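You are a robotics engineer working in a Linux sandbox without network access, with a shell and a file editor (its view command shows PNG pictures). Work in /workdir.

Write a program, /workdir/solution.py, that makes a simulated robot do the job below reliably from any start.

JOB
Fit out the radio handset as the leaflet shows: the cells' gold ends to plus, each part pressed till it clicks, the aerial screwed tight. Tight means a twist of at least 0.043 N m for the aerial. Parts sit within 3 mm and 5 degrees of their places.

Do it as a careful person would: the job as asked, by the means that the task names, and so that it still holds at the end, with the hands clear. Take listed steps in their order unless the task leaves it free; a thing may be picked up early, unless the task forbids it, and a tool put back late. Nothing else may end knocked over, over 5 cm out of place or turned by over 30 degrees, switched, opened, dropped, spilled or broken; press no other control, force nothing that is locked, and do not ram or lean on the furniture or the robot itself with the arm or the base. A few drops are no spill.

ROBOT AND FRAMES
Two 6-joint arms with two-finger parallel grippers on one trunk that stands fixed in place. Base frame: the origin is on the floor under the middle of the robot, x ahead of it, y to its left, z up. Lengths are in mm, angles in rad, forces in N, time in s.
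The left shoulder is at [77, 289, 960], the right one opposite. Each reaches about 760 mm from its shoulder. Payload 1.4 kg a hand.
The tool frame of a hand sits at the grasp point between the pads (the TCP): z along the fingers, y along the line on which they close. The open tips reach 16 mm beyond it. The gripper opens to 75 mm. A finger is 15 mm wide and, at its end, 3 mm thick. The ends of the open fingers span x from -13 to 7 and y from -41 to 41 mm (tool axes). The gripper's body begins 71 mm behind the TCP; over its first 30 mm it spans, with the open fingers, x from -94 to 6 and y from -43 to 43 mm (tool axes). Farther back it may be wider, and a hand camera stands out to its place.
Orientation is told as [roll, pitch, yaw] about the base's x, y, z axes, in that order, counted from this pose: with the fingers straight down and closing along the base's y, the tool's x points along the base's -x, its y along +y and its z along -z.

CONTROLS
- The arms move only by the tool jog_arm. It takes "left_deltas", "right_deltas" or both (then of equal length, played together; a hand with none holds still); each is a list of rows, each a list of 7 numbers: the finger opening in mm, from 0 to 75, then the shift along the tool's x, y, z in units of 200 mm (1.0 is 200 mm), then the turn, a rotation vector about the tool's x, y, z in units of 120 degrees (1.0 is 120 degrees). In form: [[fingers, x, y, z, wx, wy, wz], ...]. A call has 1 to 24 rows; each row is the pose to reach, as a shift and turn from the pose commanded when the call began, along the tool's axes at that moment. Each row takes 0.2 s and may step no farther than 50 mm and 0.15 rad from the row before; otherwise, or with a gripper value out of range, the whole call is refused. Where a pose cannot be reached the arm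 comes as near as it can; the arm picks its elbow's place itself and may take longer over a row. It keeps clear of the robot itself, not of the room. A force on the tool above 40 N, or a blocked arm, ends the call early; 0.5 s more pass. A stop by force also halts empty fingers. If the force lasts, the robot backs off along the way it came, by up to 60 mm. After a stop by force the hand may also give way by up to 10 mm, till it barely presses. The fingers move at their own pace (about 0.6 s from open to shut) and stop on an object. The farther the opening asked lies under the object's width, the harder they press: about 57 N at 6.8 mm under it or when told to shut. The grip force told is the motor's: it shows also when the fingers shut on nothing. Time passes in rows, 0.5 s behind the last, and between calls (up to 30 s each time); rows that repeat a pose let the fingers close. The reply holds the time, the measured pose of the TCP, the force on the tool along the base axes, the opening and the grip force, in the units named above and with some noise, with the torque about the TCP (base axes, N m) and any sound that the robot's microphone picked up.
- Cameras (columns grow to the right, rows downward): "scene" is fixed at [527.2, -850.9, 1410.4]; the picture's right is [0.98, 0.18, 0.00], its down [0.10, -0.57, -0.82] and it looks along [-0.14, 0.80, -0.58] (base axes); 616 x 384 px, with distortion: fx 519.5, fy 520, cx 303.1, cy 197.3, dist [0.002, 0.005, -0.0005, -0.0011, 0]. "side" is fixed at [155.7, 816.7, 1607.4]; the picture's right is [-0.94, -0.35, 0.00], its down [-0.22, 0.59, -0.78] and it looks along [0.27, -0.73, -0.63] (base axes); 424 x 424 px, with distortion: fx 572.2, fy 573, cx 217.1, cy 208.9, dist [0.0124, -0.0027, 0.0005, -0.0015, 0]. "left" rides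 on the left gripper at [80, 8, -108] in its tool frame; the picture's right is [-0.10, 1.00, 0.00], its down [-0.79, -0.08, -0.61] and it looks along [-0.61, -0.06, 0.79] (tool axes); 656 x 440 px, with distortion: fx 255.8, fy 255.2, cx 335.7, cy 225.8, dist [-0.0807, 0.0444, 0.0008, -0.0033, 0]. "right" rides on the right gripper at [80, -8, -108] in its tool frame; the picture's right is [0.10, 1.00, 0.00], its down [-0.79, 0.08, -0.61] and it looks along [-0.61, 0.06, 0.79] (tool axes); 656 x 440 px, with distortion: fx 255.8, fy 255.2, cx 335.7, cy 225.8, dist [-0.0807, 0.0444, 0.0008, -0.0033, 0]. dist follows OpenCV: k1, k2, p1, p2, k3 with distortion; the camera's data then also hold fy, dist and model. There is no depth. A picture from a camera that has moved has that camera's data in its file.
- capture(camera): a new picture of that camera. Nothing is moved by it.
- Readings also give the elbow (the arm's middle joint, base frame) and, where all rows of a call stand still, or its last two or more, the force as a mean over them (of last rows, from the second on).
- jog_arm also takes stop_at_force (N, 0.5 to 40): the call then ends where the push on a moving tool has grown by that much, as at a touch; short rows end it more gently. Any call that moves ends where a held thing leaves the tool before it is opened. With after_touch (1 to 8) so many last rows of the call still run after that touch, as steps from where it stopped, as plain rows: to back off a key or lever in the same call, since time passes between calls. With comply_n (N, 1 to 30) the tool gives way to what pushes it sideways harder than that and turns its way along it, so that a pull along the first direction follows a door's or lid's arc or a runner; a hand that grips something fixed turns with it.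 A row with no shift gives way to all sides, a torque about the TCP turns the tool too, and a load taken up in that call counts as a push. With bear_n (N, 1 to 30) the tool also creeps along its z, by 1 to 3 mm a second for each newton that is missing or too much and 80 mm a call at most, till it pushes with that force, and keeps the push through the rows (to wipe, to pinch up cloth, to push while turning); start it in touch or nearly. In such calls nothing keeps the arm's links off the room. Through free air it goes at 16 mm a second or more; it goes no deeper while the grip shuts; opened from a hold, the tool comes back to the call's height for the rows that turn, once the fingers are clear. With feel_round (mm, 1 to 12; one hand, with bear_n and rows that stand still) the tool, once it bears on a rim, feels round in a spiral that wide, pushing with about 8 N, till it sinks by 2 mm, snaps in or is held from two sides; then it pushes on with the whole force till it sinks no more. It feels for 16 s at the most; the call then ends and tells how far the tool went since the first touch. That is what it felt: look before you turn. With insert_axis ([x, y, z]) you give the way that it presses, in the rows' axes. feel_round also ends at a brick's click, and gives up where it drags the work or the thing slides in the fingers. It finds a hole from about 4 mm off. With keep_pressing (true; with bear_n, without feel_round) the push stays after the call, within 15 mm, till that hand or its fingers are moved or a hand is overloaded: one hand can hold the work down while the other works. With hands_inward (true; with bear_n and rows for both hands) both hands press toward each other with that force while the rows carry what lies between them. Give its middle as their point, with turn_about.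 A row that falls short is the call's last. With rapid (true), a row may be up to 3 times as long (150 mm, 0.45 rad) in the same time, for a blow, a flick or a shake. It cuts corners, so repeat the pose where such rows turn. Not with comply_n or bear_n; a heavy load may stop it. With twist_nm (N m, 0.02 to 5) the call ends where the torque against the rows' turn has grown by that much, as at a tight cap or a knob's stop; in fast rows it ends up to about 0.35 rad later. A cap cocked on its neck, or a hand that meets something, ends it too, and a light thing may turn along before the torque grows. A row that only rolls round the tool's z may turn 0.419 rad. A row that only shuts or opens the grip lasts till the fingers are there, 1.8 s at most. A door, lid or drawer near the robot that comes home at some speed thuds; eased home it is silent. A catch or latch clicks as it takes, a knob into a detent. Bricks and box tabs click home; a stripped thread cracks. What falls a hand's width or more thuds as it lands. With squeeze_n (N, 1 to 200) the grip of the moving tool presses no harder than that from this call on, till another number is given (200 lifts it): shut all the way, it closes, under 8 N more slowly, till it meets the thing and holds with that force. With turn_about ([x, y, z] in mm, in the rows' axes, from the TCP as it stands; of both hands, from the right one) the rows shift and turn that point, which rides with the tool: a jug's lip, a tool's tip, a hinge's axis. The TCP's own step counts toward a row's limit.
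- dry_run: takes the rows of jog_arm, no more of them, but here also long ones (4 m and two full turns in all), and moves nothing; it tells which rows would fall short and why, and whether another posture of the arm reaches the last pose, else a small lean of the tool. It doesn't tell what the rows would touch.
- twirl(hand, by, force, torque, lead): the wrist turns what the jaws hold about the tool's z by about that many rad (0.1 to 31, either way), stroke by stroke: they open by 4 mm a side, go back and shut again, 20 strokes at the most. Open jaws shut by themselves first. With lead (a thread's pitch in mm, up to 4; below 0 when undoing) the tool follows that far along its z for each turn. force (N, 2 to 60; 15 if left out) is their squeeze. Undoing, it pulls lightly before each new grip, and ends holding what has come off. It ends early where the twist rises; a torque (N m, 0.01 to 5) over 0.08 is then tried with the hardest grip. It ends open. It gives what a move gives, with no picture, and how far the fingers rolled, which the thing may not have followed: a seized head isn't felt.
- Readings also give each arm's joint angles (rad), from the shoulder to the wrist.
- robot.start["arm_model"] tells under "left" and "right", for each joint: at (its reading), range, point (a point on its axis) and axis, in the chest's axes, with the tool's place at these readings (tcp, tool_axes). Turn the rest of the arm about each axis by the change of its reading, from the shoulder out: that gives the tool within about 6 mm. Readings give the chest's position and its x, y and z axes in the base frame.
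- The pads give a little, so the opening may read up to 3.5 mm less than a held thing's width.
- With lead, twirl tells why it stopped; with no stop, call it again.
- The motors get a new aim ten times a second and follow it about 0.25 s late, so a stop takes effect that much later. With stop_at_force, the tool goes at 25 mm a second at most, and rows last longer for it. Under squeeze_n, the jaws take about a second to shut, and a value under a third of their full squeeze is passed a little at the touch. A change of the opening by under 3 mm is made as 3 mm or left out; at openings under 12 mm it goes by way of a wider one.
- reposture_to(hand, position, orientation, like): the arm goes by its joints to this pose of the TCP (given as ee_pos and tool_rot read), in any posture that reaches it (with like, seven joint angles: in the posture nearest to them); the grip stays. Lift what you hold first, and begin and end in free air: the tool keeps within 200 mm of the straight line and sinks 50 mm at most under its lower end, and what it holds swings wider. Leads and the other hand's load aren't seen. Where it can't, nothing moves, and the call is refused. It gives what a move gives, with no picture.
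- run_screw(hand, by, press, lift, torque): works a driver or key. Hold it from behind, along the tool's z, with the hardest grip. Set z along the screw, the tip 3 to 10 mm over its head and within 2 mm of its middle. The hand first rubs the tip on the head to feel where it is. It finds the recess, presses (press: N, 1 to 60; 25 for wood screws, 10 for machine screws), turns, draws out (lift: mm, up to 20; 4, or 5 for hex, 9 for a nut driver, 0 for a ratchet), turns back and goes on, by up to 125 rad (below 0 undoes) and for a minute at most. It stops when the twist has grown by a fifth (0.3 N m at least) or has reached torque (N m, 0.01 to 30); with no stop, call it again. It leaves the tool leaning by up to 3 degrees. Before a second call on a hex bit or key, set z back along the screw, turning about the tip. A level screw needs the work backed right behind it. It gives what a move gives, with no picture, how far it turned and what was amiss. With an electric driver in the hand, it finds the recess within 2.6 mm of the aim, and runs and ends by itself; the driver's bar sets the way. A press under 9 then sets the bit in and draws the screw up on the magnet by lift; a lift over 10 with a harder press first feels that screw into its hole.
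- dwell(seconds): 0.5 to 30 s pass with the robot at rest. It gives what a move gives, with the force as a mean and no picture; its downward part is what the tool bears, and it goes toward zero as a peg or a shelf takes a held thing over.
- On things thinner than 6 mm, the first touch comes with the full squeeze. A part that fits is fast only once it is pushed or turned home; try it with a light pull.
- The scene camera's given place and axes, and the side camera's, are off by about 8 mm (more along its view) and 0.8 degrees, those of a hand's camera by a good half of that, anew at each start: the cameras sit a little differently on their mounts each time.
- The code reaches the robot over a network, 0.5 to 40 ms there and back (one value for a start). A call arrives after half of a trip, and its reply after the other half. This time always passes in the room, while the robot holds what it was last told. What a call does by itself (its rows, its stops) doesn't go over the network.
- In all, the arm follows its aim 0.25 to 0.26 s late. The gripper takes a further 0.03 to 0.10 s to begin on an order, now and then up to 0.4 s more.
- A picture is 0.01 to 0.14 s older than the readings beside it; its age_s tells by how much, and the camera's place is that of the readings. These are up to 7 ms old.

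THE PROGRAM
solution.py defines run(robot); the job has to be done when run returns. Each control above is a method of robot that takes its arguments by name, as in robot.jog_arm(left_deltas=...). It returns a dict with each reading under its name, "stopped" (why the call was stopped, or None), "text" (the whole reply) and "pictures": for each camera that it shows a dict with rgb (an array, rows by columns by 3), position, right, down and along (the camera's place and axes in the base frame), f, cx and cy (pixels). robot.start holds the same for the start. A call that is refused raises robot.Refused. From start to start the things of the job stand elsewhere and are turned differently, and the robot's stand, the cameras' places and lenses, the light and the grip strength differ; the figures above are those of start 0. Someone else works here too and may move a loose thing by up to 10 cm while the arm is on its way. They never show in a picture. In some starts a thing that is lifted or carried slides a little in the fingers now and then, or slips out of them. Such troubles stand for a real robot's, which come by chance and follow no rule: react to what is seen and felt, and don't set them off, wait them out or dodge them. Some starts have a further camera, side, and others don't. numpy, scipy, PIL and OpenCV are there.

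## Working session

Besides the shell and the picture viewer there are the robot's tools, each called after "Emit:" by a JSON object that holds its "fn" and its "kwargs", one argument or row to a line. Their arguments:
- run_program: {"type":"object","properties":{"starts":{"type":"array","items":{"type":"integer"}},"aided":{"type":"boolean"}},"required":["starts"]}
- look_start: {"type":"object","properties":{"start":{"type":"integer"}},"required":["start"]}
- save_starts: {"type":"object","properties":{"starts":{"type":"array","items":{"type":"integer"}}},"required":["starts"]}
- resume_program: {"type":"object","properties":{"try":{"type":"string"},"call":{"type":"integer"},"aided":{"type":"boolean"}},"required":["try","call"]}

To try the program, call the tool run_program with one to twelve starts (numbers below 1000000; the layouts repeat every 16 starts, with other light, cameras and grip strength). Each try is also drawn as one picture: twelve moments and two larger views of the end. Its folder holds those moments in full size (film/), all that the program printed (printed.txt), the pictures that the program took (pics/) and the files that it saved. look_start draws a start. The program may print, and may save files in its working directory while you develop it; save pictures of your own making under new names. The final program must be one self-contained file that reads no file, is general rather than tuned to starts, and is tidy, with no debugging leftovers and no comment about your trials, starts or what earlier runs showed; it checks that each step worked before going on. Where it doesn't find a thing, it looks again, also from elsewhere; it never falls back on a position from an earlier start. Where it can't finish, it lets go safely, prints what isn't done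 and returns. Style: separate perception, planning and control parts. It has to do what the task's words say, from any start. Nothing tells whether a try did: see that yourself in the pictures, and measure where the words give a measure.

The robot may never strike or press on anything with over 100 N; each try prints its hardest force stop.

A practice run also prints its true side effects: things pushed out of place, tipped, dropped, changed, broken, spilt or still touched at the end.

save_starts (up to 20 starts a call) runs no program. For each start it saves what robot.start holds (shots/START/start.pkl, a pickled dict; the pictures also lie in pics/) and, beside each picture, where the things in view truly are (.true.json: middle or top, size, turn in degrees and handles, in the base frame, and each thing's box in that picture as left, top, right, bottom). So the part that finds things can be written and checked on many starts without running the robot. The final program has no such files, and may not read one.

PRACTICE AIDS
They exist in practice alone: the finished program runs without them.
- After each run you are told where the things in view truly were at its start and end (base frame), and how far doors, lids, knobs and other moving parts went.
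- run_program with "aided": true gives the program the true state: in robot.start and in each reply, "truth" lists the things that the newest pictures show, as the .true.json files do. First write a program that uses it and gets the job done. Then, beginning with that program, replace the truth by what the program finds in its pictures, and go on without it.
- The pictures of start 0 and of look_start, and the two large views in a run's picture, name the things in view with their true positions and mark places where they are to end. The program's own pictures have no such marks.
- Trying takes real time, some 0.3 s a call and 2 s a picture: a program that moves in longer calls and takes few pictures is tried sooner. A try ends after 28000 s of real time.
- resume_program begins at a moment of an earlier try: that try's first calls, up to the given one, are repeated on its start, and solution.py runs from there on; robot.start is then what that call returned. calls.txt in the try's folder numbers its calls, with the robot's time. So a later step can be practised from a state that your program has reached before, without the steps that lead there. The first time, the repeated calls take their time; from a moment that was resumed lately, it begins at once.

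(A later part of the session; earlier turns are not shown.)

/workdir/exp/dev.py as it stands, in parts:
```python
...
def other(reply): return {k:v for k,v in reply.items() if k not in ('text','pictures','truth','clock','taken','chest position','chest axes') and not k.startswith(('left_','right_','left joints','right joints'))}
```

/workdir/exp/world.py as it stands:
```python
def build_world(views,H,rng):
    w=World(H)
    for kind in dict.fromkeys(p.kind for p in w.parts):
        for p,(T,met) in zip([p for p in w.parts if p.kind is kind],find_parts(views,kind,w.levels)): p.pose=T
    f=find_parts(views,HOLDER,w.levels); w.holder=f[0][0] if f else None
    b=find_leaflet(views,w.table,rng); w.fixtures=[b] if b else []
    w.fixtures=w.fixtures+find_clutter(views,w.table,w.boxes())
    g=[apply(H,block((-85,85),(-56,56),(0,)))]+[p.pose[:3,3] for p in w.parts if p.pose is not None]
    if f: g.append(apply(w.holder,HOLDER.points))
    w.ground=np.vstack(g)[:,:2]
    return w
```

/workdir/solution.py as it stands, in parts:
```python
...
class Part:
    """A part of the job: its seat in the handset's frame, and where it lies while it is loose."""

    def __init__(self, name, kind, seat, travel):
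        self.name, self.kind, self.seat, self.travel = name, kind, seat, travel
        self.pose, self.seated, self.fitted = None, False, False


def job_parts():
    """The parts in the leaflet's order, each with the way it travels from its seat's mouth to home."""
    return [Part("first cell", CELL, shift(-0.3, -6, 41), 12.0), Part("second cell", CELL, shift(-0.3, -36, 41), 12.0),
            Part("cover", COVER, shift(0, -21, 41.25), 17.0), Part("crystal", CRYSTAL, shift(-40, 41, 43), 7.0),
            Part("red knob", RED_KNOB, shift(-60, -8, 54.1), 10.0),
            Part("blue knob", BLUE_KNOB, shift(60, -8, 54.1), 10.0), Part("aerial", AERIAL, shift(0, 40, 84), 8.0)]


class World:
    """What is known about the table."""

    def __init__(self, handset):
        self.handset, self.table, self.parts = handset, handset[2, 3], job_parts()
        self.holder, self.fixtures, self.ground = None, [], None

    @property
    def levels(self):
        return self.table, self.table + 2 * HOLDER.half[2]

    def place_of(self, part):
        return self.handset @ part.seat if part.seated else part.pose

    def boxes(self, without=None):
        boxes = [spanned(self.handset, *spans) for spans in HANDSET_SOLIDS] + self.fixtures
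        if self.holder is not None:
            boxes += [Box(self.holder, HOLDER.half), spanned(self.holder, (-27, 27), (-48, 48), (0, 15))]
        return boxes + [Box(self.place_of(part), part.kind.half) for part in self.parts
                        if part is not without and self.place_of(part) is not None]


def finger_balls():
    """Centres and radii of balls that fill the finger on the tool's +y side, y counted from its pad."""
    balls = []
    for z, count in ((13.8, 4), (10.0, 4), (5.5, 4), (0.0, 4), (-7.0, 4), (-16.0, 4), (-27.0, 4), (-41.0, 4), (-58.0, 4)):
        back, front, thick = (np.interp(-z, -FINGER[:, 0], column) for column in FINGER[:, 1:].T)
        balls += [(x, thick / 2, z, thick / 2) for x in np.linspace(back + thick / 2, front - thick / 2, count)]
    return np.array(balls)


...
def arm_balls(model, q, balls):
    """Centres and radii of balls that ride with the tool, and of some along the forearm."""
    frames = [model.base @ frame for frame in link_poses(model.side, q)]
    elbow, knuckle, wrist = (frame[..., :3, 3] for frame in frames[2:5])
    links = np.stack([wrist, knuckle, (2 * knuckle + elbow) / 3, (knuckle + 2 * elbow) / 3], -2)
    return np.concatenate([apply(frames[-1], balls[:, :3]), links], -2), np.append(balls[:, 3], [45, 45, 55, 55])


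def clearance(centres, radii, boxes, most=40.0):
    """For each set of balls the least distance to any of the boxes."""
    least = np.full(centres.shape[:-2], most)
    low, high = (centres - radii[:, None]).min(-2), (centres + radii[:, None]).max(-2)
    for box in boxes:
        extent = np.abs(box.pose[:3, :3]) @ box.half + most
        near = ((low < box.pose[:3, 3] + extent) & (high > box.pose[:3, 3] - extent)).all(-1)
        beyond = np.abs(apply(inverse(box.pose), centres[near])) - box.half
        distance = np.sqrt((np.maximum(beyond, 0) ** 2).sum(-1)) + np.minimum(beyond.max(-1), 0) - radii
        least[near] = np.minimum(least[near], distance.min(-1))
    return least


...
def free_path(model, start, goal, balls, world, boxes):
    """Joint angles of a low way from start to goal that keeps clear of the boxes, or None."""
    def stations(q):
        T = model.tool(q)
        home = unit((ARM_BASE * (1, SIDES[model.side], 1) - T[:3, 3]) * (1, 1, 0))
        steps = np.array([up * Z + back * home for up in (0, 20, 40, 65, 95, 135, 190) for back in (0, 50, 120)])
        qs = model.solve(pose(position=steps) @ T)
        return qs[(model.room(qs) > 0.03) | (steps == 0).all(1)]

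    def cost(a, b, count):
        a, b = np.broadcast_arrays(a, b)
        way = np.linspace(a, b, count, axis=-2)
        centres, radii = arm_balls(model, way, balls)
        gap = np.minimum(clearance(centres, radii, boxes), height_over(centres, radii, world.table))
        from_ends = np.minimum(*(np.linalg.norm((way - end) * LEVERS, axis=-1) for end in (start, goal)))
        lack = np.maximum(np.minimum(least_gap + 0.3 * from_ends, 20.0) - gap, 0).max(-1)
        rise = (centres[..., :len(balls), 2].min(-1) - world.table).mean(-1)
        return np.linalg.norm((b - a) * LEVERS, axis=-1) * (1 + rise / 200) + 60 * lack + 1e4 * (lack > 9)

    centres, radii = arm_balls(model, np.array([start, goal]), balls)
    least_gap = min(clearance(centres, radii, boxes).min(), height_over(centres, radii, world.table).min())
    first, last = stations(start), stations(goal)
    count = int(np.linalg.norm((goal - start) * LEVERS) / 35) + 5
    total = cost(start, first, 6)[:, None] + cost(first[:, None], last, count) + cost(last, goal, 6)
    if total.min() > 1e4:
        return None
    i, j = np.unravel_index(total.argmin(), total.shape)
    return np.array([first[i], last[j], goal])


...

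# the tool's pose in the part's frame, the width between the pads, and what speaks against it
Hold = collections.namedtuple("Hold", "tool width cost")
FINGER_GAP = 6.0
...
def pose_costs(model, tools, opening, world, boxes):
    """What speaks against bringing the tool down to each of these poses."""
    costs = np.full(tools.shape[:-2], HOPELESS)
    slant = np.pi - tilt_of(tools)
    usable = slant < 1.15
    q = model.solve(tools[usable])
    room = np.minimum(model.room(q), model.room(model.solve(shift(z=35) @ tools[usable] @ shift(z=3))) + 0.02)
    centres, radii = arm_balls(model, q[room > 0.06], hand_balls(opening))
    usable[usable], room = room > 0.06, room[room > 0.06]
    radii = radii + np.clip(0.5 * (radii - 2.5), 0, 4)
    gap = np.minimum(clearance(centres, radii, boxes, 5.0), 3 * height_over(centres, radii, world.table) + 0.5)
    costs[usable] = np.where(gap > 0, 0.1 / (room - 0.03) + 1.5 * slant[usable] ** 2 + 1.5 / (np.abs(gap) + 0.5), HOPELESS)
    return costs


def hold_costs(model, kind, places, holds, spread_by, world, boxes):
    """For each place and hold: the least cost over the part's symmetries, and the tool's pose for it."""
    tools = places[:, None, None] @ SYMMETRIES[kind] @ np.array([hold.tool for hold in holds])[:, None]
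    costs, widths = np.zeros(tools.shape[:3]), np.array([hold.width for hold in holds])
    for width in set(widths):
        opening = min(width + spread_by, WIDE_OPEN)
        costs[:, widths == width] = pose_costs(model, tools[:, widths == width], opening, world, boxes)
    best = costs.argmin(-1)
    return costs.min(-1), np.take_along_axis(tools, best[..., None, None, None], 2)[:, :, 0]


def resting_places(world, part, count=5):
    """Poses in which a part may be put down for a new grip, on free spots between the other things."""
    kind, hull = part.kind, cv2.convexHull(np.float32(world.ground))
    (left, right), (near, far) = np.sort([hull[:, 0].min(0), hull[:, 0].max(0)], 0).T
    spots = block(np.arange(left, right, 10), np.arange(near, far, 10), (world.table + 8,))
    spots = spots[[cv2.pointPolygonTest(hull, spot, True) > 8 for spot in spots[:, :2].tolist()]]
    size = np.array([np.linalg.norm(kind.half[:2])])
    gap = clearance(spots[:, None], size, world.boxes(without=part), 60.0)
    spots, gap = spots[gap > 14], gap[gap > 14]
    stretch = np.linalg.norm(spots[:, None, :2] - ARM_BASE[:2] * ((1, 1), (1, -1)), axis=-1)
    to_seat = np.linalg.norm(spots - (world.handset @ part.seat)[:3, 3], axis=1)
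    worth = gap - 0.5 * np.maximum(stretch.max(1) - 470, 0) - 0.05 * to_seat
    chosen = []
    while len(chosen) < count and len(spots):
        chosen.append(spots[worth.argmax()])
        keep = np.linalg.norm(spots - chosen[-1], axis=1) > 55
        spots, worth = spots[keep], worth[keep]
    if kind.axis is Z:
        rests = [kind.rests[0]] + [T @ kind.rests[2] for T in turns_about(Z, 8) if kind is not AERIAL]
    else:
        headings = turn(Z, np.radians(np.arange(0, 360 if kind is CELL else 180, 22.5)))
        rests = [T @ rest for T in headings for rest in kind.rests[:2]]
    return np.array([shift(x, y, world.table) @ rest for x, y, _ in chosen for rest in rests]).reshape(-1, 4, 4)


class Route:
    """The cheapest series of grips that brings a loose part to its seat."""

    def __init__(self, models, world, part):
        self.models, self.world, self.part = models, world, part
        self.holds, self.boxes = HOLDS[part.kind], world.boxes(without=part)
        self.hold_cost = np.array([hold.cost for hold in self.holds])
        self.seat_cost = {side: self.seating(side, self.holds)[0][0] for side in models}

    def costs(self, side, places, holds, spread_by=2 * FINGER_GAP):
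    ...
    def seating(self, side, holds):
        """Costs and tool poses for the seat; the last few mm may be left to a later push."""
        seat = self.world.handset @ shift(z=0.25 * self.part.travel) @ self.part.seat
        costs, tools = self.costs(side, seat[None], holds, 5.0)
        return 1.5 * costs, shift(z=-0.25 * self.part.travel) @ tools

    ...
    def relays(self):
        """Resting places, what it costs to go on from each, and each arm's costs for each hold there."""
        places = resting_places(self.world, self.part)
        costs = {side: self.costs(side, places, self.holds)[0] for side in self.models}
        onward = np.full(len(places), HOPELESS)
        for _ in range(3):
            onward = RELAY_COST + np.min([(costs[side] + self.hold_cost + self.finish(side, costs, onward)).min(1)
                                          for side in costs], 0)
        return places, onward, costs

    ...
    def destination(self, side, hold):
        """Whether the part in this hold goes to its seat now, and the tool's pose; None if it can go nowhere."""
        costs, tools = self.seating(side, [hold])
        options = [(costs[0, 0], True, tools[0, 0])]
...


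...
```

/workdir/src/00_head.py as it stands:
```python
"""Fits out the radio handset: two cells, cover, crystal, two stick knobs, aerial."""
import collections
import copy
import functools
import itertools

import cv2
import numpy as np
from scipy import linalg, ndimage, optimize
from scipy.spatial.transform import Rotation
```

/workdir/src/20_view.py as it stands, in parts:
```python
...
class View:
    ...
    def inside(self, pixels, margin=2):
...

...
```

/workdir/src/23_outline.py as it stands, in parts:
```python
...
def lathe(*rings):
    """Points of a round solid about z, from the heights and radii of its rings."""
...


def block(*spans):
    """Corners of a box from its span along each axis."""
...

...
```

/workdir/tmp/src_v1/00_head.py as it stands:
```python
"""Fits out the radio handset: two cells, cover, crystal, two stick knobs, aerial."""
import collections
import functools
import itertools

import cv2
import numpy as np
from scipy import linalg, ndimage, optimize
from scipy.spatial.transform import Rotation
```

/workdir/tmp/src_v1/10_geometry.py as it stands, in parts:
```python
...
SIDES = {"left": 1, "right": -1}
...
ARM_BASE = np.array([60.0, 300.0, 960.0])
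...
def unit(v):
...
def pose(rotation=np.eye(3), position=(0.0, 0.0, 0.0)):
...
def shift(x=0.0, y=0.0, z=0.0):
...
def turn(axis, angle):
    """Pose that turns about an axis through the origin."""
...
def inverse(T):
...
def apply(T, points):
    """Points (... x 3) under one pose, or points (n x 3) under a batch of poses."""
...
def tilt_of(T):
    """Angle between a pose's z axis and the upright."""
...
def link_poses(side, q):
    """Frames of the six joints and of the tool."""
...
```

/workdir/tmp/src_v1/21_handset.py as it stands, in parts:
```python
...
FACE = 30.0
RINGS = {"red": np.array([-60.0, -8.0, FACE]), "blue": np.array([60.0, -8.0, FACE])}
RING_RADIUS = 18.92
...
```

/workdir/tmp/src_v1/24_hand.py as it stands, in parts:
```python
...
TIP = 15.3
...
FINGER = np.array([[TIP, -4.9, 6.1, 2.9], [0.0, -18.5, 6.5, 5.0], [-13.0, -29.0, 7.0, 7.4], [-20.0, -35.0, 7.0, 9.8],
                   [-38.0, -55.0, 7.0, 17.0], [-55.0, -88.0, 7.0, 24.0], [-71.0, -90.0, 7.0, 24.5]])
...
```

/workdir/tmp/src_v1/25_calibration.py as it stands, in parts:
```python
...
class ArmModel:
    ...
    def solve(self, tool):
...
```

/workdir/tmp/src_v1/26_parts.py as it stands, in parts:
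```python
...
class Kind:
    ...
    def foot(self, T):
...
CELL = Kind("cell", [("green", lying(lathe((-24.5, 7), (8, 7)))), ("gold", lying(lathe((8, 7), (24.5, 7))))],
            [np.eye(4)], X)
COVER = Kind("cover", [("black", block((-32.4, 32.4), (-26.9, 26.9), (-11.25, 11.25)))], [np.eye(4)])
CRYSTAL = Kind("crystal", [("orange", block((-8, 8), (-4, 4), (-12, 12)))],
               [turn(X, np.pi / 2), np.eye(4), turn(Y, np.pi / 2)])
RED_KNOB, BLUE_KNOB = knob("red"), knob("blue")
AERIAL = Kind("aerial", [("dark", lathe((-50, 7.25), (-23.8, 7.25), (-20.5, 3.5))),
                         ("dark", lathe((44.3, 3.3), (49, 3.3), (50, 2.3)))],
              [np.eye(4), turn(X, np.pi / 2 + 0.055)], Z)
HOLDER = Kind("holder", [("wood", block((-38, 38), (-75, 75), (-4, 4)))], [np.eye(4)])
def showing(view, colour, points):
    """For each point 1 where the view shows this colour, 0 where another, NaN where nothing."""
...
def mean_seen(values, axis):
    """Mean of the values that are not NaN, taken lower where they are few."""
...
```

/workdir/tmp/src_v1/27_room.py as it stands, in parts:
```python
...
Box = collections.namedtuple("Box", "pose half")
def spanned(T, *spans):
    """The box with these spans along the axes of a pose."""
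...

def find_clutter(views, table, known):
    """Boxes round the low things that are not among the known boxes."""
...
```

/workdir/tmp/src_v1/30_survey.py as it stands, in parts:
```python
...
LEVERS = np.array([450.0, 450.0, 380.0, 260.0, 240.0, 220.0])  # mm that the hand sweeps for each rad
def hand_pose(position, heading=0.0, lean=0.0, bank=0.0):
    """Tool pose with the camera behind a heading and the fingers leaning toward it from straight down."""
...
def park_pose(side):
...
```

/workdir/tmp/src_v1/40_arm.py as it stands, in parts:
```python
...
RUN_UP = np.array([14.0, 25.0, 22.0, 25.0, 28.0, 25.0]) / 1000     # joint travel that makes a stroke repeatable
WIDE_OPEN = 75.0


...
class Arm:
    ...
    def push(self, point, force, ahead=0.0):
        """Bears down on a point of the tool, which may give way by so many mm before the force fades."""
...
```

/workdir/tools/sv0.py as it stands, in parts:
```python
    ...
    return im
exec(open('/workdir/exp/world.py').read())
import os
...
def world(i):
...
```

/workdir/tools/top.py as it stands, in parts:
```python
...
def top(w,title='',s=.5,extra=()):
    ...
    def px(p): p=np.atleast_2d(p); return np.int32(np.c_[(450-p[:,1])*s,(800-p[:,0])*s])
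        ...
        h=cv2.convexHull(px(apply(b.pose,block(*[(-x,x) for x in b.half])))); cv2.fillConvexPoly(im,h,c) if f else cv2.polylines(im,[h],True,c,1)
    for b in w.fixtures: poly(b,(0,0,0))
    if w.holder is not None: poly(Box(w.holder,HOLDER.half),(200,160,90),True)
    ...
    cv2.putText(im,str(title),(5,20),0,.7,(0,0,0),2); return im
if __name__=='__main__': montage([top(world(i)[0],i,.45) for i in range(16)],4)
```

View /workdir/tmp/a.png

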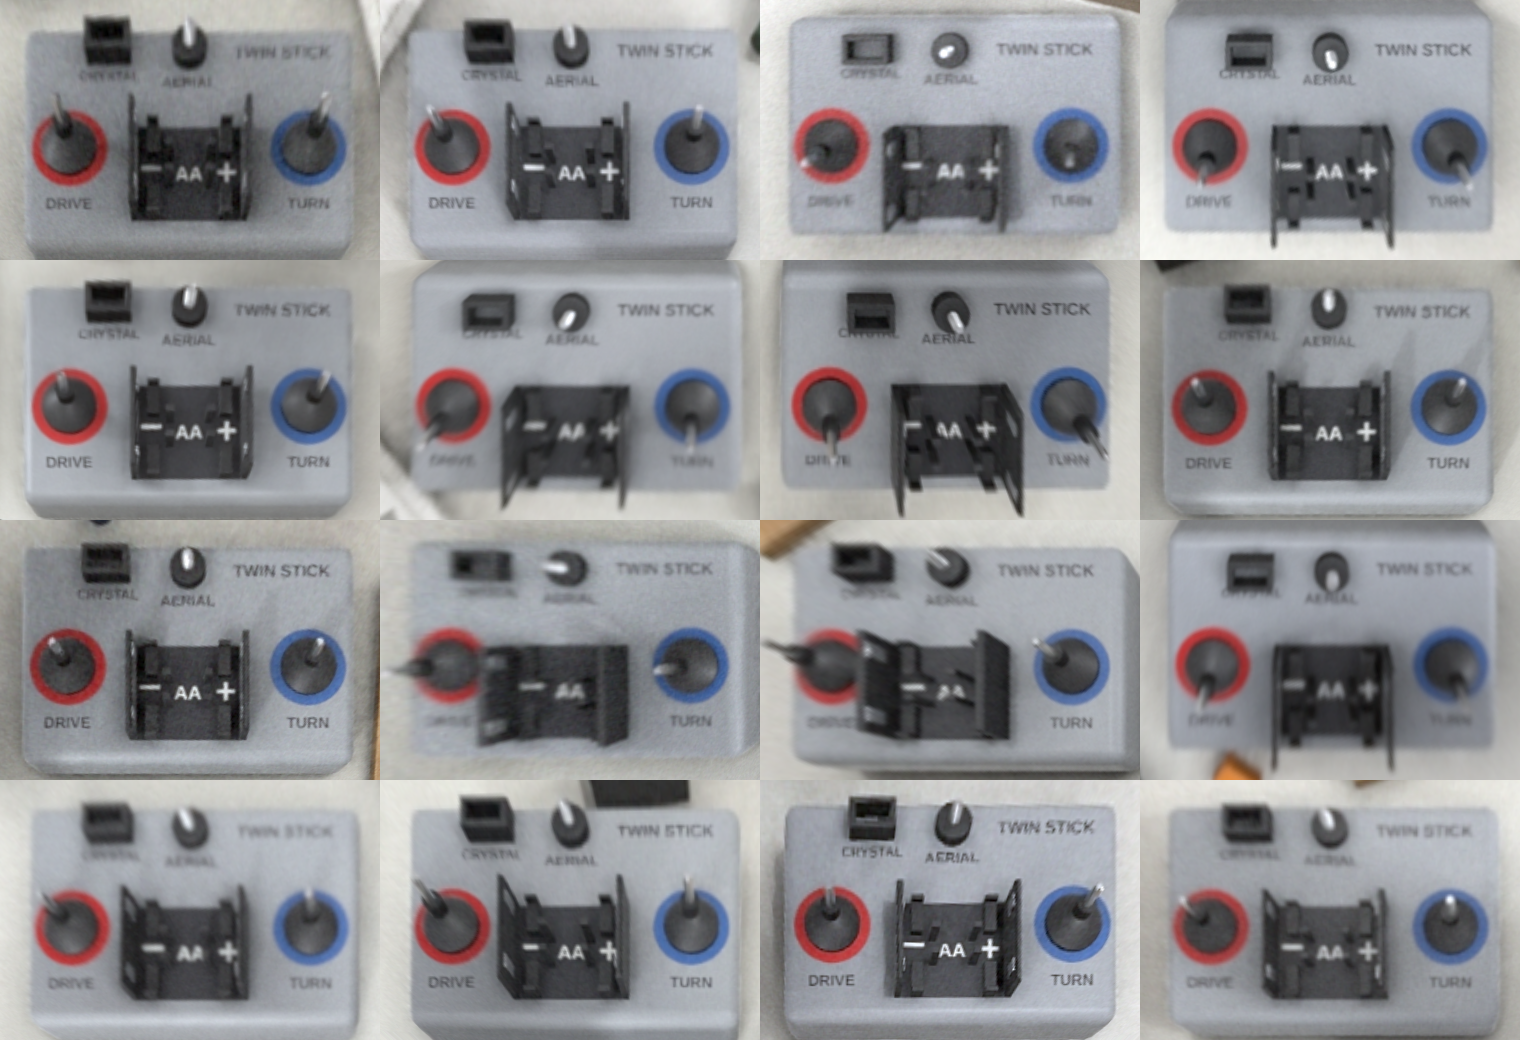

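```bash
cd /workdir && python3 - <<'EOF'
p='/workdir/src/27_room.py'; s=open(p).read()
a=s.index('def find_clutter')
s=s[:a]+'''def paleness(views, height, step):
    """A grid over the table at some height, and the share of the views that show its points pale."""
    xs, ys = np.arange(100, 850, step), np.arange(-800, 600, step)
    grid = np.stack([*np.meshgrid(xs, ys, indexing="ij"), np.full((len(xs), len(ys)), height)], -1)
    pale = np.array([showing(view, "pale", grid) for view in views])
    return grid, np.where(np.isfinite(pale).sum(0) > 2, mean_seen(pale, 0), np.nan)


def within(points, boxes, margin):
    return np.any([(np.abs(apply(inverse(box.pose), points)) <= box.half + margin).all(-1) for box in boxes], 0)


def find_clutter(views, table, known):
    """Boxes round the low things that are not among the known boxes."""
    grid, pale = paleness(views, table + 10, 5.0)
    labels, count = ndimage.label(ndimage.binary_opening((pale < 0.17) & ~within(grid, known, 14), np.ones((3, 3))))
    boxes = []
    for label in range(1, count + 1):
        middle, size, angle = cv2.minAreaRect(np.float32(grid[labels == label][:, :2]))
        if max(size) < 170:
            boxes.append(Box(shift(*middle, table + 18) @ turn(Z, np.radians(angle)), np.append(size, 28) / 2 + 4))
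    return boxes


def find_ground(views, table, known):
    """Points of the table top near the known boxes that lie well away from its edges."""
    grid, pale = paleness(views, table, 10.0)
    top = ndimage.binary_fill_holes((pale > 0.6) | within(grid, known, 12))
    return grid[(ndimage.distance_transform_edt(top, sampling=10.0) > 45) & within(grid, known, 110)]
'''
open(p,'w').write(s)
EOF
cat > src/31_clearance.py <<'EOF'
# ======================================================================================
# Planning: the things on the table, and how near the arm comes to them
# ======================================================================================

HANDSET_BODY = ((-85, 85), (-56, 56), (0, FACE))
# spans of what stands on the face: socket, boss, stud, and on each side stick, bay wall and cell clips
HANDSET_SOLIDS = ([((-51.5, -28.5), (33.5, 48.5), (FACE, 38)), ((-9, 9), (31, 49), (FACE, 34)),
                   ((-3, 3), (37, 43), (FACE, 42))]
                  + [span for x in (-1, 1) for span in (
                      ((60 * x - 11, 60 * x + 11), (-19, 3), (FACE, 37)),
                      ((60 * x - 3, 60 * x + 3), (-11, -5), (FACE, 54)),
                      ((28 * x - 2, 28 * x + 2), (-45, 3), (FACE, 46)),
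                      ((18.5 * x - 3, 18.5 * x + 3), (-46, 4), (FACE, 40)),
                      ((10 * x - 1.5, 10 * x + 1.5), (-28.5, -13.5), (FACE, 41)))])
# the coloured patches of the face
HANDSET_PATCHES = [("dark", block((-29.5, 29.5), (-46, 4), (FACE, 46))),
                   ("dark", block((-51.5, -28.5), (33.5, 48.5), (FACE, 38))),
                   ("dark", lathe((FACE, 9), (34, 9)) + (0, 40, 0))] + [
    patch for colour, middle in RINGS.items()
    for patch in ((colour, lathe((0, RING_RADIUS)) + middle), ("dark", lathe((0, 15), (12, 4)) + middle))]
DARK_COLOURS = {"dark", "black", "green"}


class Part:
    """A part of the job: its seat in the handset's frame, and where it lies while it is loose.

    travel is its way from the seat's mouth to home; once within entered mm of home it is inside."""

    def __init__(self, name, kind, seat, travel, entered):
        self.name, self.kind, self.seat, self.travel, self.entered = name, kind, seat, travel, entered
        self.pose, self.seated, self.fitted = None, False, False


def job_parts():
    """The parts in the leaflet's order."""
    return [Part("first cell", CELL, shift(-0.3, -6, 41), 12.0, 4.5),
            Part("second cell", CELL, shift(-0.3, -36, 41), 12.0, 4.5),
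            Part("cover", COVER, shift(0, -21, 41.25), 17.0, 8.0),
            Part("crystal", CRYSTAL, shift(-40, 41, 42), 8.0, 4.5),
            Part("red knob", RED_KNOB, shift(-60, -8, 54.1), 10.0, 5.0),
            Part("blue knob", BLUE_KNOB, shift(60, -8, 54.1), 10.0, 5.0),
            Part("aerial", AERIAL, shift(0, 40, 84), 8.0, 5.3)]


class World:
    """What is known about the table."""

    def __init__(self, handset):
        self.handset, self.table, self.parts = handset, handset[2, 3], job_parts()
        self.holder, self.fixtures, self.ground = None, [], np.zeros((0, 3))

    @property
    def levels(self):
        return self.table, self.table + 2 * HOLDER.half[2]

    def place_of(self, part):
        return self.handset @ part.seat if part.seated else part.pose

    def others(self, part):
        return [(other.kind, self.place_of(other)) for other in self.parts
                if other is not part and self.place_of(other) is not None]

    def boxes(self, without=None):
        boxes = [spanned(self.handset, *spans) for spans in [HANDSET_BODY] + HANDSET_SOLIDS] + self.fixtures
        if self.holder is not None:
            boxes += [Box(self.holder, HOLDER.half), spanned(self.holder, (-27, 27), (-48, 48), (0, 15))]
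        return boxes + [Box(T, kind.half) for kind, T in self.others(without)]

    def confusing(self, part, T, eye):
        """The solids that, seen from eye, may hide a part at pose T or look like it."""
        colours = {colour for colour, _ in part.kind.pieces}
        colours |= DARK_COLOURS if colours & DARK_COLOURS else set()
        solids = [(colour, apply(self.handset, points)) for colour, points in HANDSET_PATCHES]
        solids += [(kind.pieces[0][0], apply(place, kind.points)) for kind, place in self.others(part)]
        distance = np.linalg.norm(T[:3, 3] - eye)
        return [points for colour, points in solids if colour in colours
                or (np.linalg.norm(points.mean(0) - eye) < distance and points[:, 2].max() > part.kind.foot(T))]


def finger_balls():
    """Centres and radii of balls that fill the finger on the tool's +y side, y counted from its pad."""
    balls = []
    for z in (13.8, 10.0, 5.5, 0.0, -7.0, -16.0, -27.0, -41.0, -58.0):
        back, front, thick = (np.interp(-z, -FINGER[:, 0], column) for column in FINGER[:, 1:].T)
        balls += [(x, thick / 2, z, thick / 2) for x in np.linspace(back + thick / 2, front - thick / 2, 4)]
    return np.array(balls)


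FINGER_BALLS = finger_balls()
# the gripper's body, its motor and its camera
BODY_BALLS = np.array([(x, y, -86, 20) for x in (-8, -44, -80) for y in (-32, 0, 32)]
                      + [(-44, 0, -125, 38), (-44, 0, -166, 42), (15, 0, -130, 22), (50, 0, -128, 22),
                         (88, 0, -118, 32)])


def hand_balls(opening):
    finger = FINGER_BALLS + (0, opening / 2, 0, 0)
    return np.vstack([finger, finger * (1, -1, 1, 1), BODY_BALLS])


def part_balls(kind, T):
    """Balls that fill a part at pose T."""
    radius = min(kind.half.min(), 8.0)
    spots = block(*(np.linspace(radius - half, half - radius, int(half / radius + 0.5)) for half in kind.half))
    return np.column_stack([apply(T, spots), np.full(len(spots), radius)])


def arm_balls(model, q, balls):
    """Centres and radii of balls that ride with the tool, and of some along the forearm."""
    frames = [model.base @ frame for frame in link_poses(model.side, q)]
    elbow, knuckle, wrist = (frame[..., :3, 3] for frame in frames[2:5])
    links = np.stack([wrist, knuckle, (2 * knuckle + elbow) / 3, (knuckle + 2 * elbow) / 3], -2)
    return np.concatenate([apply(frames[-1], balls[:, :3]), links], -2), np.append(balls[:, 3], [45, 45, 55, 55])


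def other_hand(side):
    """A box round the parked hand of the other arm."""
    return spanned(park_pose(side) @ shift(y=-2 * park_pose(side)[1, 3]), (-100, 110), (-60, 60), (-230, 20))


def clearance(centres, radii, boxes, most=40.0):
    """For each set of balls the least distance to any of the boxes."""
    least = np.full(centres.shape[:-2], most)
    low, high = (centres - radii[:, None]).min(-2), (centres + radii[:, None]).max(-2)
    for box in boxes:
        extent = np.abs(box.pose[:3, :3]) @ box.half + most
        near = ((low < box.pose[:3, 3] + extent) & (high > box.pose[:3, 3] - extent)).all(-1)
        beyond = np.abs(apply(inverse(box.pose), centres[near])) - box.half
        distance = np.sqrt((np.maximum(beyond, 0) ** 2).sum(-1)) + np.minimum(beyond.max(-1), 0) - radii
        least[near] = np.minimum(least[near], distance.min(-1))
    return least


def height_over(centres, radii, level):
    return (centres[..., 2] - radii).min(-1) - level


def raised(model, T, height):
    """The tool's pose so much higher: straight up, else back along the fingers or toward the arm's foot."""
    home = unit((ARM_BASE * (1, SIDES[model.side], 1) - T[:3, 3]) * (1, 1, 0))
    ways = np.array([Z, T[:3, 2] / min(T[2, 2], -0.5), Z + 0.35 * home, Z + home])
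    poses = pose(position=height * ways) @ T
    return poses[np.argmax(np.minimum(model.room(model.solve(poses)), 0.04))]


def free_path(model, start, goal, balls, world, boxes):
    """Joint angles of a low way from start to goal that keeps clear of the boxes, or None."""
    def stations(q):
        T = model.tool(q)
        home = unit((ARM_BASE * (1, SIDES[model.side], 1) - T[:3, 3]) * (1, 1, 0))
        steps = np.array([up * Z + back * home for up in (0, 20, 40, 65, 95, 135, 190) for back in (0, 50, 120)])
        qs = model.solve(pose(position=steps) @ T)
        return np.vstack([q, qs[1:][model.room(qs[1:]) > 0.03]])

    def gaps(way):
        centres, radii = arm_balls(model, way, balls)
        return (np.minimum(clearance(centres, radii, boxes), height_over(centres, radii, world.table)),
                centres[..., :len(balls), 2].min(-1) - world.table)

    def cost(a, b, count):
        a, b = np.broadcast_arrays(a, b)
        way = np.linspace(a, b, count, axis=-2)
        gap, rise = gaps(way)
        wanted = np.minimum(*(end_gap + 0.3 * np.linalg.norm((way - end) * LEVERS, axis=-1)
                              for end, end_gap in zip((start, goal), end_gaps)))
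        lack = np.maximum(np.minimum(wanted, 20.0) - gap, 0).max(-1)
        return np.linalg.norm((b - a) * LEVERS, axis=-1) * (1 + rise.mean(-1) / 200) + 60 * lack + 1e4 * (lack > 9)

    boxes = boxes + [other_hand(model.side)]
    end_gaps, first, last = gaps(np.array([start, goal]))[0], stations(start), stations(goal)
    count = int(np.linalg.norm((goal - start) * LEVERS) / 35) + 5
    total = cost(start, first, 8)[:, None] + cost(first[:, None], last, count) + cost(last, goal, 8)
    if total.min() > 1e4:
        return None
    i, j = np.unravel_index(total.argmin(), total.shape)
    return np.array([first[i], last[j], goal])


EOF
cat > src/32_holds.py <<'EOF'
# ======================================================================================
# Planning: how to hold a part, and by way of which resting places it gets to its seat
# ======================================================================================

# the tool's pose in the part's frame, the width between the pads, and what speaks against it
Hold = collections.namedtuple("Hold", "tool width cost")
# how a part is to be taken; with a skew the closing fingers first turn it by that angle
Grip = collections.namedtuple("Grip", "cost side hold tool skew")
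TIP_MIDDLE = np.array([0.6, 0.0, TIP])
WIDE_OPEN = 75.0
FINGER_GAP = 6.0
RELAY_COST = 6.0
HOPELESS = 1e3


def tip_pose(spot, heading, lean, depth=0.0):
    """Tool pose whose fingertips reach so many mm beyond a spot."""
    return hand_pose(spot, heading, lean) @ pose(position=depth * Z - TIP_MIDDLE)


def pinches(width, headings, leans, spots, depths, cost=0.0):
    """Holds for all of these headings, leans, spots and depths; the earlier depths are the better."""
    return [Hold(tip_pose(spot, heading, lean, depth), width, cost + 0.4 * rank)
            for heading in np.radians(headings) for lean in np.radians(leans)
            for spot in spots for rank, depth in enumerate(depths)]


def turns_about(axis, count):
    return turn(axis, np.linspace(0, 2 * np.pi, count, endpoint=False))


SOME_LEAN, FAR_LEAN = np.arange(-30, 46, 7.5), np.arange(20, 51, 5)
KNOB_HOLDS = pinches(17.5, [0], np.arange(-180, 180, 7.5), [(0, 0, 6.5)], [7, 3.5])
HOLDS = {
    CELL: (pinches(14, [0, 180], SOME_LEAN, [(0, 0, 0)], [4.5, 3, 2])
           + pinches(14, [0, 180], FAR_LEAN, [(-17, 0, 0), (17, 0, 0)], [3], 4.0)
           + pinches(50, [90, 270], [0], [(0, 0, 0)], [3, 1.5], 2.0)),
    COVER: (pinches(53.8, [0, 180], SOME_LEAN, [(0, 0, 3)], [7])
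            + pinches(64.8, [90, 270], SOME_LEAN, [(0, 0, 3)], [7], 0.4)
            + pinches(53.8, [0, 180], FAR_LEAN, [(-22, 0, 4), (22, 0, 4)], [5], 4.0)
            + pinches(64.8, [90, 270], FAR_LEAN, [(0, -17, 4), (0, 17, 4)], [5], 4.0)),
    CRYSTAL: (pinches(16, [90], np.arange(-90, 90, 7.5), [(0, 0, 6)], [4, 2, 0])
              + [hold._replace(tool=turn(X, np.pi / 2) @ hold.tool)
                 for hold in pinches(24, [0], SOME_LEAN, [(0, 0, 0)], [2, 0], 1.0)]),
    RED_KNOB: KNOB_HOLDS,
    BLUE_KNOB: KNOB_HOLDS,
    # nearer to upright than this, the aerial's top would meet the palm
    AERIAL: pinches(14.5, [0], np.r_[-135:-44:7.5, 15:136:7.5], [(0, 0, -33)], [5, 3]),
}
# the turns of a part that make no difference to it
SYMMETRIES = {
    CELL: turns_about(X, 36),
    COVER: turns_about(Z, 2),
    CRYSTAL: np.concatenate([turns_about(Z, 2), turns_about(Z, 2) @ turn(X, np.pi)]),
    RED_KNOB: turns_about(Z, 36),
    BLUE_KNOB: turns_about(Z, 36),
    AERIAL: turns_about(Z, 36),
}


def pose_costs(model, tools, opening, world, boxes):
    """What speaks against bringing the tool down to each of these poses."""
    costs = np.full(tools.shape[:-2], HOPELESS)
    slant, bank = np.pi - tilt_of(tools), np.abs(tools[..., 2, 1])
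    usable = (slant < 1.1) & (bank < 0.3)
    q = model.solve(tools[usable])
    room = np.minimum(model.room(q), model.room(model.solve(shift(z=25) @ tools[usable] @ shift(z=3))) + 0.02)
    centres, radii = arm_balls(model, q[room > 0.06], hand_balls(opening))
    usable[usable], room = room > 0.06, room[room > 0.06]
    radii = radii + np.clip(0.5 * (radii - 2.5), 0, 4)
    gap = np.minimum(clearance(centres, radii, boxes + [other_hand(model.side)], 5.0),
                     3 * height_over(centres, radii, world.table) + 0.5)
    costs[usable] = np.where(gap > 0, 0.1 / (room - 0.03) + 1.5 * slant[usable] ** 2 + 8 * bank[usable]
                             + 1.5 / (np.abs(gap) + 0.5), HOPELESS)
    return costs


def skewed_width(width, skew):
    """How far the fingers have to open for a part that lies askew between them."""
    return width / np.cos(skew) + 20 * np.abs(np.tan(skew))


def resting_places(world, part, count=6):
    """Poses in which a part may be put down for a new grip, on free spots between the other things."""
    kind, spots = part.kind, world.ground
    gap = clearance(spots[:, None] + 8 * Z, np.array([np.linalg.norm(kind.half[:2])]), world.boxes(part), 50.0)
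    spots, gap = spots[gap > 14], gap[gap > 14]
    stretch = np.linalg.norm(spots[:, None, :2] - ARM_BASE[:2] * ((1, 1), (1, -1)), axis=-1)
    to_seat = np.linalg.norm(spots - (world.handset @ part.seat)[:3, 3], axis=1)
    worth = gap - np.maximum(stretch - 480, 0) @ (0.15, 0.15) - np.maximum(stretch.min(1) - 480, 0) - 0.05 * to_seat
    chosen = []
    while len(chosen) < count and len(spots):
        chosen.append(spots[worth.argmax()])
        keep = np.linalg.norm(spots - chosen[-1], axis=1) > 60
        spots, worth = spots[keep], worth[keep]
    if kind is CRYSTAL:
        chosen += [apply(T, other.half * Z) for other, T in world.others(part) if other is COVER]
    if kind.axis is Z:
        rests = [kind.rests[0]] + [T @ kind.rests[2] for T in turns_about(Z, 8) if kind is not AERIAL]
    else:
        headings = turn(Z, np.radians(np.arange(0, 360 if kind is CELL else 180, 22.5)))
        rests = [T @ rest for T in headings for rest in kind.rests[:2]]
    return np.array([pose(position=spot) @ rest for spot in chosen for rest in rests]).reshape(-1, 4, 4)


class Route:
    """The cheapest series of grips that brings a loose part to its seat."""

    def __init__(self, models, world, part):
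        self.models, self.world, self.part = models, world, part
        self.holds, self.boxes = HOLDS[part.kind], world.boxes(part)
        self.hold_cost = np.array([hold.cost for hold in self.holds])

    def costs(self, side, places, holds, play=2 * FINGER_GAP, skew=0.0):
        """For each place and hold: the least cost over the part's symmetries, and the tool's pose for it."""
        tools = places[:, None, None] @ SYMMETRIES[self.part.kind] @ np.array([hold.tool for hold in holds])[:, None]
        if skew:
            tips = pose(position=apply(tools, TIP_MIDDLE[None])[..., 0, :])
            tools = tips @ turn(Z, skew) @ inverse(tips) @ tools
        costs, widths = np.full(tools.shape[:3], HOPELESS), skewed_width(np.array([hold.width for hold in holds]), skew)
        for width in set(widths[widths < WIDE_OPEN - FINGER_GAP]):
            costs[:, widths == width] = pose_costs(self.models[side], tools[:, widths == width],
                                                   min(width + play, WIDE_OPEN), self.world, self.boxes)
        return costs.min(-1), np.take_along_axis(tools, costs.argmin(-1)[..., None, None, None], 2)[:, :, 0]

    def seating(self, side, holds):
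        """Costs and tool poses for the seat; the last few mm may be left to a later push."""
        short = shift(z=0.25 * self.part.travel)
        costs, tools = self.costs(side, (short @ self.world.handset @ self.part.seat)[None], holds, 5.0)
        return 1.5 * costs[0] + [2 * hold.cost * (hold.cost > 3) for hold in holds], inverse(short) @ tools[0]

    @functools.cached_property
    def seat_cost(self):
        return {side: self.seating(side, self.holds)[0] for side in self.models}

    @functools.cached_property
    def relays(self):
        """Resting places, what it costs to go on from each, and each arm's costs for each hold there."""
        places = resting_places(self.world, self.part)
        costs = {side: self.costs(side, places, self.holds)[0] for side in self.models}
        onward = np.full(len(places), HOPELESS)
        for _ in range(3):
            onward = RELAY_COST + np.min([(costs[side] + self.hold_cost + self.finish(side, costs, onward)).min(1)
                                          for side in costs], 0)
        return places, onward, costs

    def finish(self, side, costs, onward):
        return np.minimum(self.seat_cost[side], (costs[side] + onward[:, None]).min(0, initial=HOPELESS))

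    def grips(self, skew, finish, failed):
        """Each arm's best way to take the part; grips like those that failed count as worse."""
        for side in self.models:
            (costs,), (tools,) = self.costs(side, self.part.pose[None], self.holds, skew=skew)
            costs = costs + self.hold_cost + finish[side] + 8 * abs(skew)
            for grip in failed:
                costs += 2.0 * (grip.side == side) * (np.linalg.norm((tools - grip.tool)[:, :3, :3], axis=(1, 2)) < 0.3)
            best = costs.argmin()
            yield Grip(costs[best], side, self.holds[best], tools[best], skew)

    def grip(self, failed=()):
        """How best to take the part where it lies; None if there is no way."""
        cost = operator.attrgetter("cost")
        best = min(self.grips(0.0, self.seat_cost, failed), key=cost)
        if best.cost > RELAY_COST + 5:
            _, onward, costs = self.relays
            finish = {side: self.finish(side, costs, onward) for side in self.models}
            best = min((grip for skew in (0.0, -0.3, 0.3, -0.6, 0.6) for grip in self.grips(skew, finish, failed)),
                       key=cost)
        return best if best.cost < HOPELESS else None

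    def destination(self, side, hold, may_seat=True):
        """Whether the part in this hold goes to its seat now, and the tool's pose; None if it can go nowhere."""
        (cost,), (tool,) = self.seating(side, [hold])
        options = [(cost if may_seat else HOPELESS, True, tool)]
        if options[0][0] > RELAY_COST + 4:
            places, onward, _ = self.relays
            costs, tools = self.costs(side, places, [hold], 8.0)
            options += zip(costs[:, 0] + np.minimum(onward, 100.0), itertools.repeat(False), tools[:, 0])
        cost, *choice = min(options, key=operator.itemgetter(0))
        return choice if cost < HOPELESS else None


def widest_opening(model, grip, world, boxes):
    """The opening for the way down to a grip: as much play round the part as its neighbours allow."""
    width = skewed_width(grip.hold.width, grip.skew)
    openings = np.minimum(width + 2 * FINGER_GAP + np.array([8.0, 4.0, 0.0]), WIDE_OPEN)
    costs = [pose_costs(model, grip.tool[None], opening, world, boxes)[0] for opening in openings]
    return next(opening for opening, cost in zip(openings, costs) if cost < costs[-1] + 0.3)


def plan_poke(models, world, part, spot, opening):
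    """The arm and the tool's pose, in the handset's frame, to press on a spot of a seated part, and the
    fingertips' lowest point; None if there is no way. A cell is straddled, since tips would slide off it."""
    headings = np.arange(0, 360, 180 if opening else 15)
    headings, leans = np.radians(block(headings, np.arange(-22.5, 46, 7.5))).T
    points = np.column_stack([TIP_MIDDLE[0] + 5.5 * np.sign(leans), 0 * leans, TIP + 0 * leans])
    tools = hand_pose(spot, headings, leans) @ pose(position=-points)
    costs = {side: pose_costs(model, world.handset @ shift(z=2) @ tools, opening, world, world.boxes(part))
             + 2 * np.abs(leans) for side, model in models.items()}
    side = min(costs, key=lambda side: costs[side].min())
    best = costs[side].argmin()
    return (side, tools[best], points[best]) if costs[side][best] < HOPELESS else None


def turning_room(model, world, tool, axis, opening, boxes):
    """For turns of the tool about an upright axis, from -pi on in steps of TURN_STEP: how many steps
    it can go on clockwise from each, and at what mean cost."""
    tools = pose(position=axis) @ turn(Z, np.arange(-np.pi, np.pi - 0.01, TURN_STEP)) @ pose(position=-axis) @ tool
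    costs = pose_costs(model, tools, opening, world, boxes)
    ahead = np.array([np.roll(costs, step) for step in range(LONGEST_STROKE + 1)])
    steps = np.cumprod(ahead < 8.0, 0)
    return tools, steps.sum(0) - 1, (ahead * steps).sum(0) / np.maximum(steps.sum(0), 1)


TURN_STEP, LONGEST_STROKE = np.radians(7.5), 13
SCREW_OPENING = 28.0


def plan_stroke(models, world, part):
    """The arm, the tool's first pose in the handset's frame and the angle of the best stroke for screwing
    the aerial in; None if there is none."""
    options, seat = [], world.handset @ shift(z=1.0) @ part.seat
    for side, hold in itertools.product(models, pinches(14.5, [0], [15, 22, 30, 38, 45], [(0, 0, -33)], [5])):
        tools, steps, costs = turning_room(models[side], world, seat @ hold.tool, seat[:3, 3], SCREW_OPENING,
                                           world.boxes(part))
        best = np.argmax(steps - 2 * costs)
        options.append((steps[best] - 2 * costs[best], side, inverse(world.handset) @ tools[best], steps[best]))
    options = [option for option in options if option[3] >= 3]
    if not options:
        return None
    _, side, tool, steps = max(options, key=operator.itemgetter(0))
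    return side, tool, steps * TURN_STEP


EOF
python3 - <<'EOF'
p='/workdir/src/00_head.py'; s=open(p).read(); s=s.replace('import itertools\n','import itertools\nimport operator\n'); open(p,'w').write(s)
p='/workdir/src/40_arm.py'; s=open(p).read(); s=s.replace('WIDE_OPEN = 75.0\n',''); open(p,'w').write(s)
p='/workdir/exp/world.py'; s=open(p).read()
a=s.index('    w.fixtures=w.fixtures+find_clutter'); s=s[:a]+'''    w.ground=find_ground(views,w.table,w.boxes()[:14]+w.boxes()[14+len(w.fixtures):])
    w.fixtures=w.fixtures+find_clutter(views,w.table,w.boxes())
    return w
'''; open(p,'w').write(s)
p='/workdir/tools/top.py'; s=open(p).read(); s=s.replace("    for b in w.fixtures: poly","    for g in px(w.ground): cv2.circle(im,tuple(g.tolist()),1,(170,230,170),-1)\n    for b in w.fixtures: poly").replace("top(world(i)[0],i,.45)","top(w:=world(i)[0],i,.45,resting_places(w,w.parts[0]))"); open(p,'w').write(s)
EOF
cat > tools/pl0.py <<'EOF'
exec(open('/workdir/tools/sv0.py').read())
def lean(T): return int(round(np.degrees(np.pi-tilt_of(T))*np.sign(-T[2,0]+1e-6)))
def plan(w,M):
    out=[]
    for p in w.parts:
        s=p.name.split()[0][:3]+':'
        for k in range(5):
            r=Route(M,w,p); g=r.grip()
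            if g is None: s+='NOGRIP'; break
            c,side,hold,T,sk=g; dst=r.destination(side,hold)
            if dst is None: s+='NODEST'; break
            s+=' %.0f%s%d%s>%d'%(c,side[0].upper(),lean(T),'s'*(sk!=0)+'e'*(hold.cost>3),lean(dst[1]))
            balls=np.vstack([hand_balls(hold.width),part_balls(p.kind,inverse(hold.tool))]); m=M[side]
            if free_path(m,m.solve(raised(m,T,30)),m.solve(raised(m,dst[1],35+p.travel*dst[0])),balls,w,w.boxes(p)) is None: s+='NOPATH'
            if free_path(m,m.solve(park_pose(side)),m.solve(raised(m,T,85 if p.kind is AERIAL else 40)),hand_balls(min(75,hold.width+16)),w,w.boxes()) is None: s+='NOWAY'
            if dst[0]: break
            p.pose=dst[1]@inverse(hold.tool)
        else: s+='LOOP'
        p.seated=True
        if p.kind is AERIAL: st=plan_stroke(M,w,p); s+=' NOSTROKE' if st is None else ' @%d/%d'%(np.degrees(st[2]),lean(st[1]))
        elif plan_poke(M,w,p,apply(p.seat,p.kind.half*Z),6. if p.kind is CELL else 0) is None: s+='NOPOKE'
        out.append(s)
    return '|'.join(out)
if __name__=='__main__':
  for i in map(int,sys.argv[1:]):
    w,M=world(i); t0=time.time(); s=plan(w,M); print(i,'%.0fs'%(time.time()-t0),s,flush=True)
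EOF
mkdir -p tmp/oldw; mv tmp/world*.pkl tmp/oldw/; export OMP_NUM_THREADS=1; (python3 tools/pl0.py 0 1 2 3 4 5 6 7 > tmp/o1 2>&1 & python3 tools/pl0.py 8 9 10 11 12 13 14 15 > tmp/o2 2>&1; wait); cat tmp/o1 tmp/o2; python3 tools/top.py
```

```text
0 2s fir: 3R23>23|sec: 3R8>8|cov: 2R30>30|cry: 5L38>-53|red: 1R0>0|blu: 2R30>30|aer: 3R22>23 @97/30
1 4s fir: 5L11>0|sec: 6L4s>15|cov: 1L7>7|cry: 7L-30s>60|red: 2L-7>-8|blu: 1L0>0|aer: 3L23>22 @97/22
2 5s fir: 2R15>15|sec: 14L37>38 2R15>15|cov: 2L30>30|cry: 10R-30s>60|red: 3R37>38|blu: 1R7>8|aer: 5R45>45 @97/15
3 4s fir: 10R7>8 3L30>30|sec: 4R37>38|cov: 2L22>23|cry: 5L37>-53|red: 1L0>0|blu: 3L38>38|aer: 4L38>38 @97/15
4 2s fir: 9R-16>10|sec: 3R23>22|cov: 2L22>22|cry: 11L-30s>60|red: 1L0>0|blu: 2L30>30|aer: 2R15>15 @97/15
5 2s fir: 3L30>30|sec: 7R12>12|cov: 2R-7>-7|cry: 12L37>-52 2R23>22|red: 2R22>22|blu: 2R23>22|aer: 3R15>15 @97/15
6 4s fir: 10R8>8 2L15>15|sec:NOGRIP|cov:NOGRIP|cry: 7L-30s>60|red: 2L-8>-8|blu: 3L37>38|aer: 3R37>38 @97/15
7 4s fir: 13R-15>-8 3R23>22|sec: 8R18>8|cov: 3L30>30|cry: 7L-30s>60|red: 1L0>0|blu: 1L-7>-8|aer: 3R30>30 @97/22
8 5s fir: 5L-14>-8|sec: 15R45s>45 3L30>30|cov: 1L0>0|cry: 9L-30s>60|red: 2R22>22|blu: 1L-8>-8|aer: 2R22>22 @97/15
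9 3s fir: 2R22>22|sec: 3R30>30|cov: 2L30>30|cry: 12L0>0 5R45>-45|red: 2L30>30|blu: 1L0>0|aer: 3R37>37 @97/15
10 4s fir: 10R-10s>-12|sec: 3R30>30|cov: 3L38>38|cry: 13L37>-52 2R15>15|red: 2R22>23|blu: 2L23>22|aer: 2R15>15 @97/15
11 3s fir: 2L15>15|sec: 4R37>37|cov: 1L15>15|cry: 11L30>-60 1L7>7|red: 2L23>23|blu: 1L0>0|aer: 2R15>15 @97/15
12 3s fir: 2R15>15|sec: 2R15>15|cov: 1L15>15|cry: 5L-30>60|red: 1L0>0|blu: 2L30>30|aer: 2R15>15 @97/15
13 5s fir: 3L-8>-8|sec: 13R32>30 2L0>0|cov: 2L22>22|cry: 5L-30>60|red: 1L0>0|blu: 1L0>0|aer: 3R37>38 @97/15
14 4s fir: 13R30>0 2R15>15|sec: 3R30>30|cov: 2L30>30|cry: 5L-30>60|red: 1L0>0|blu: 2L-15>-15|aer: 3R30>30 @97/22
15 3s fir: 3L23>22|sec: 10R45>46|cov: 2L22>22|cry: 14L-30>60 4R45>45|red: 3L30>30|blu: 1L0>0|aer: 3R30>30 @97/30
```

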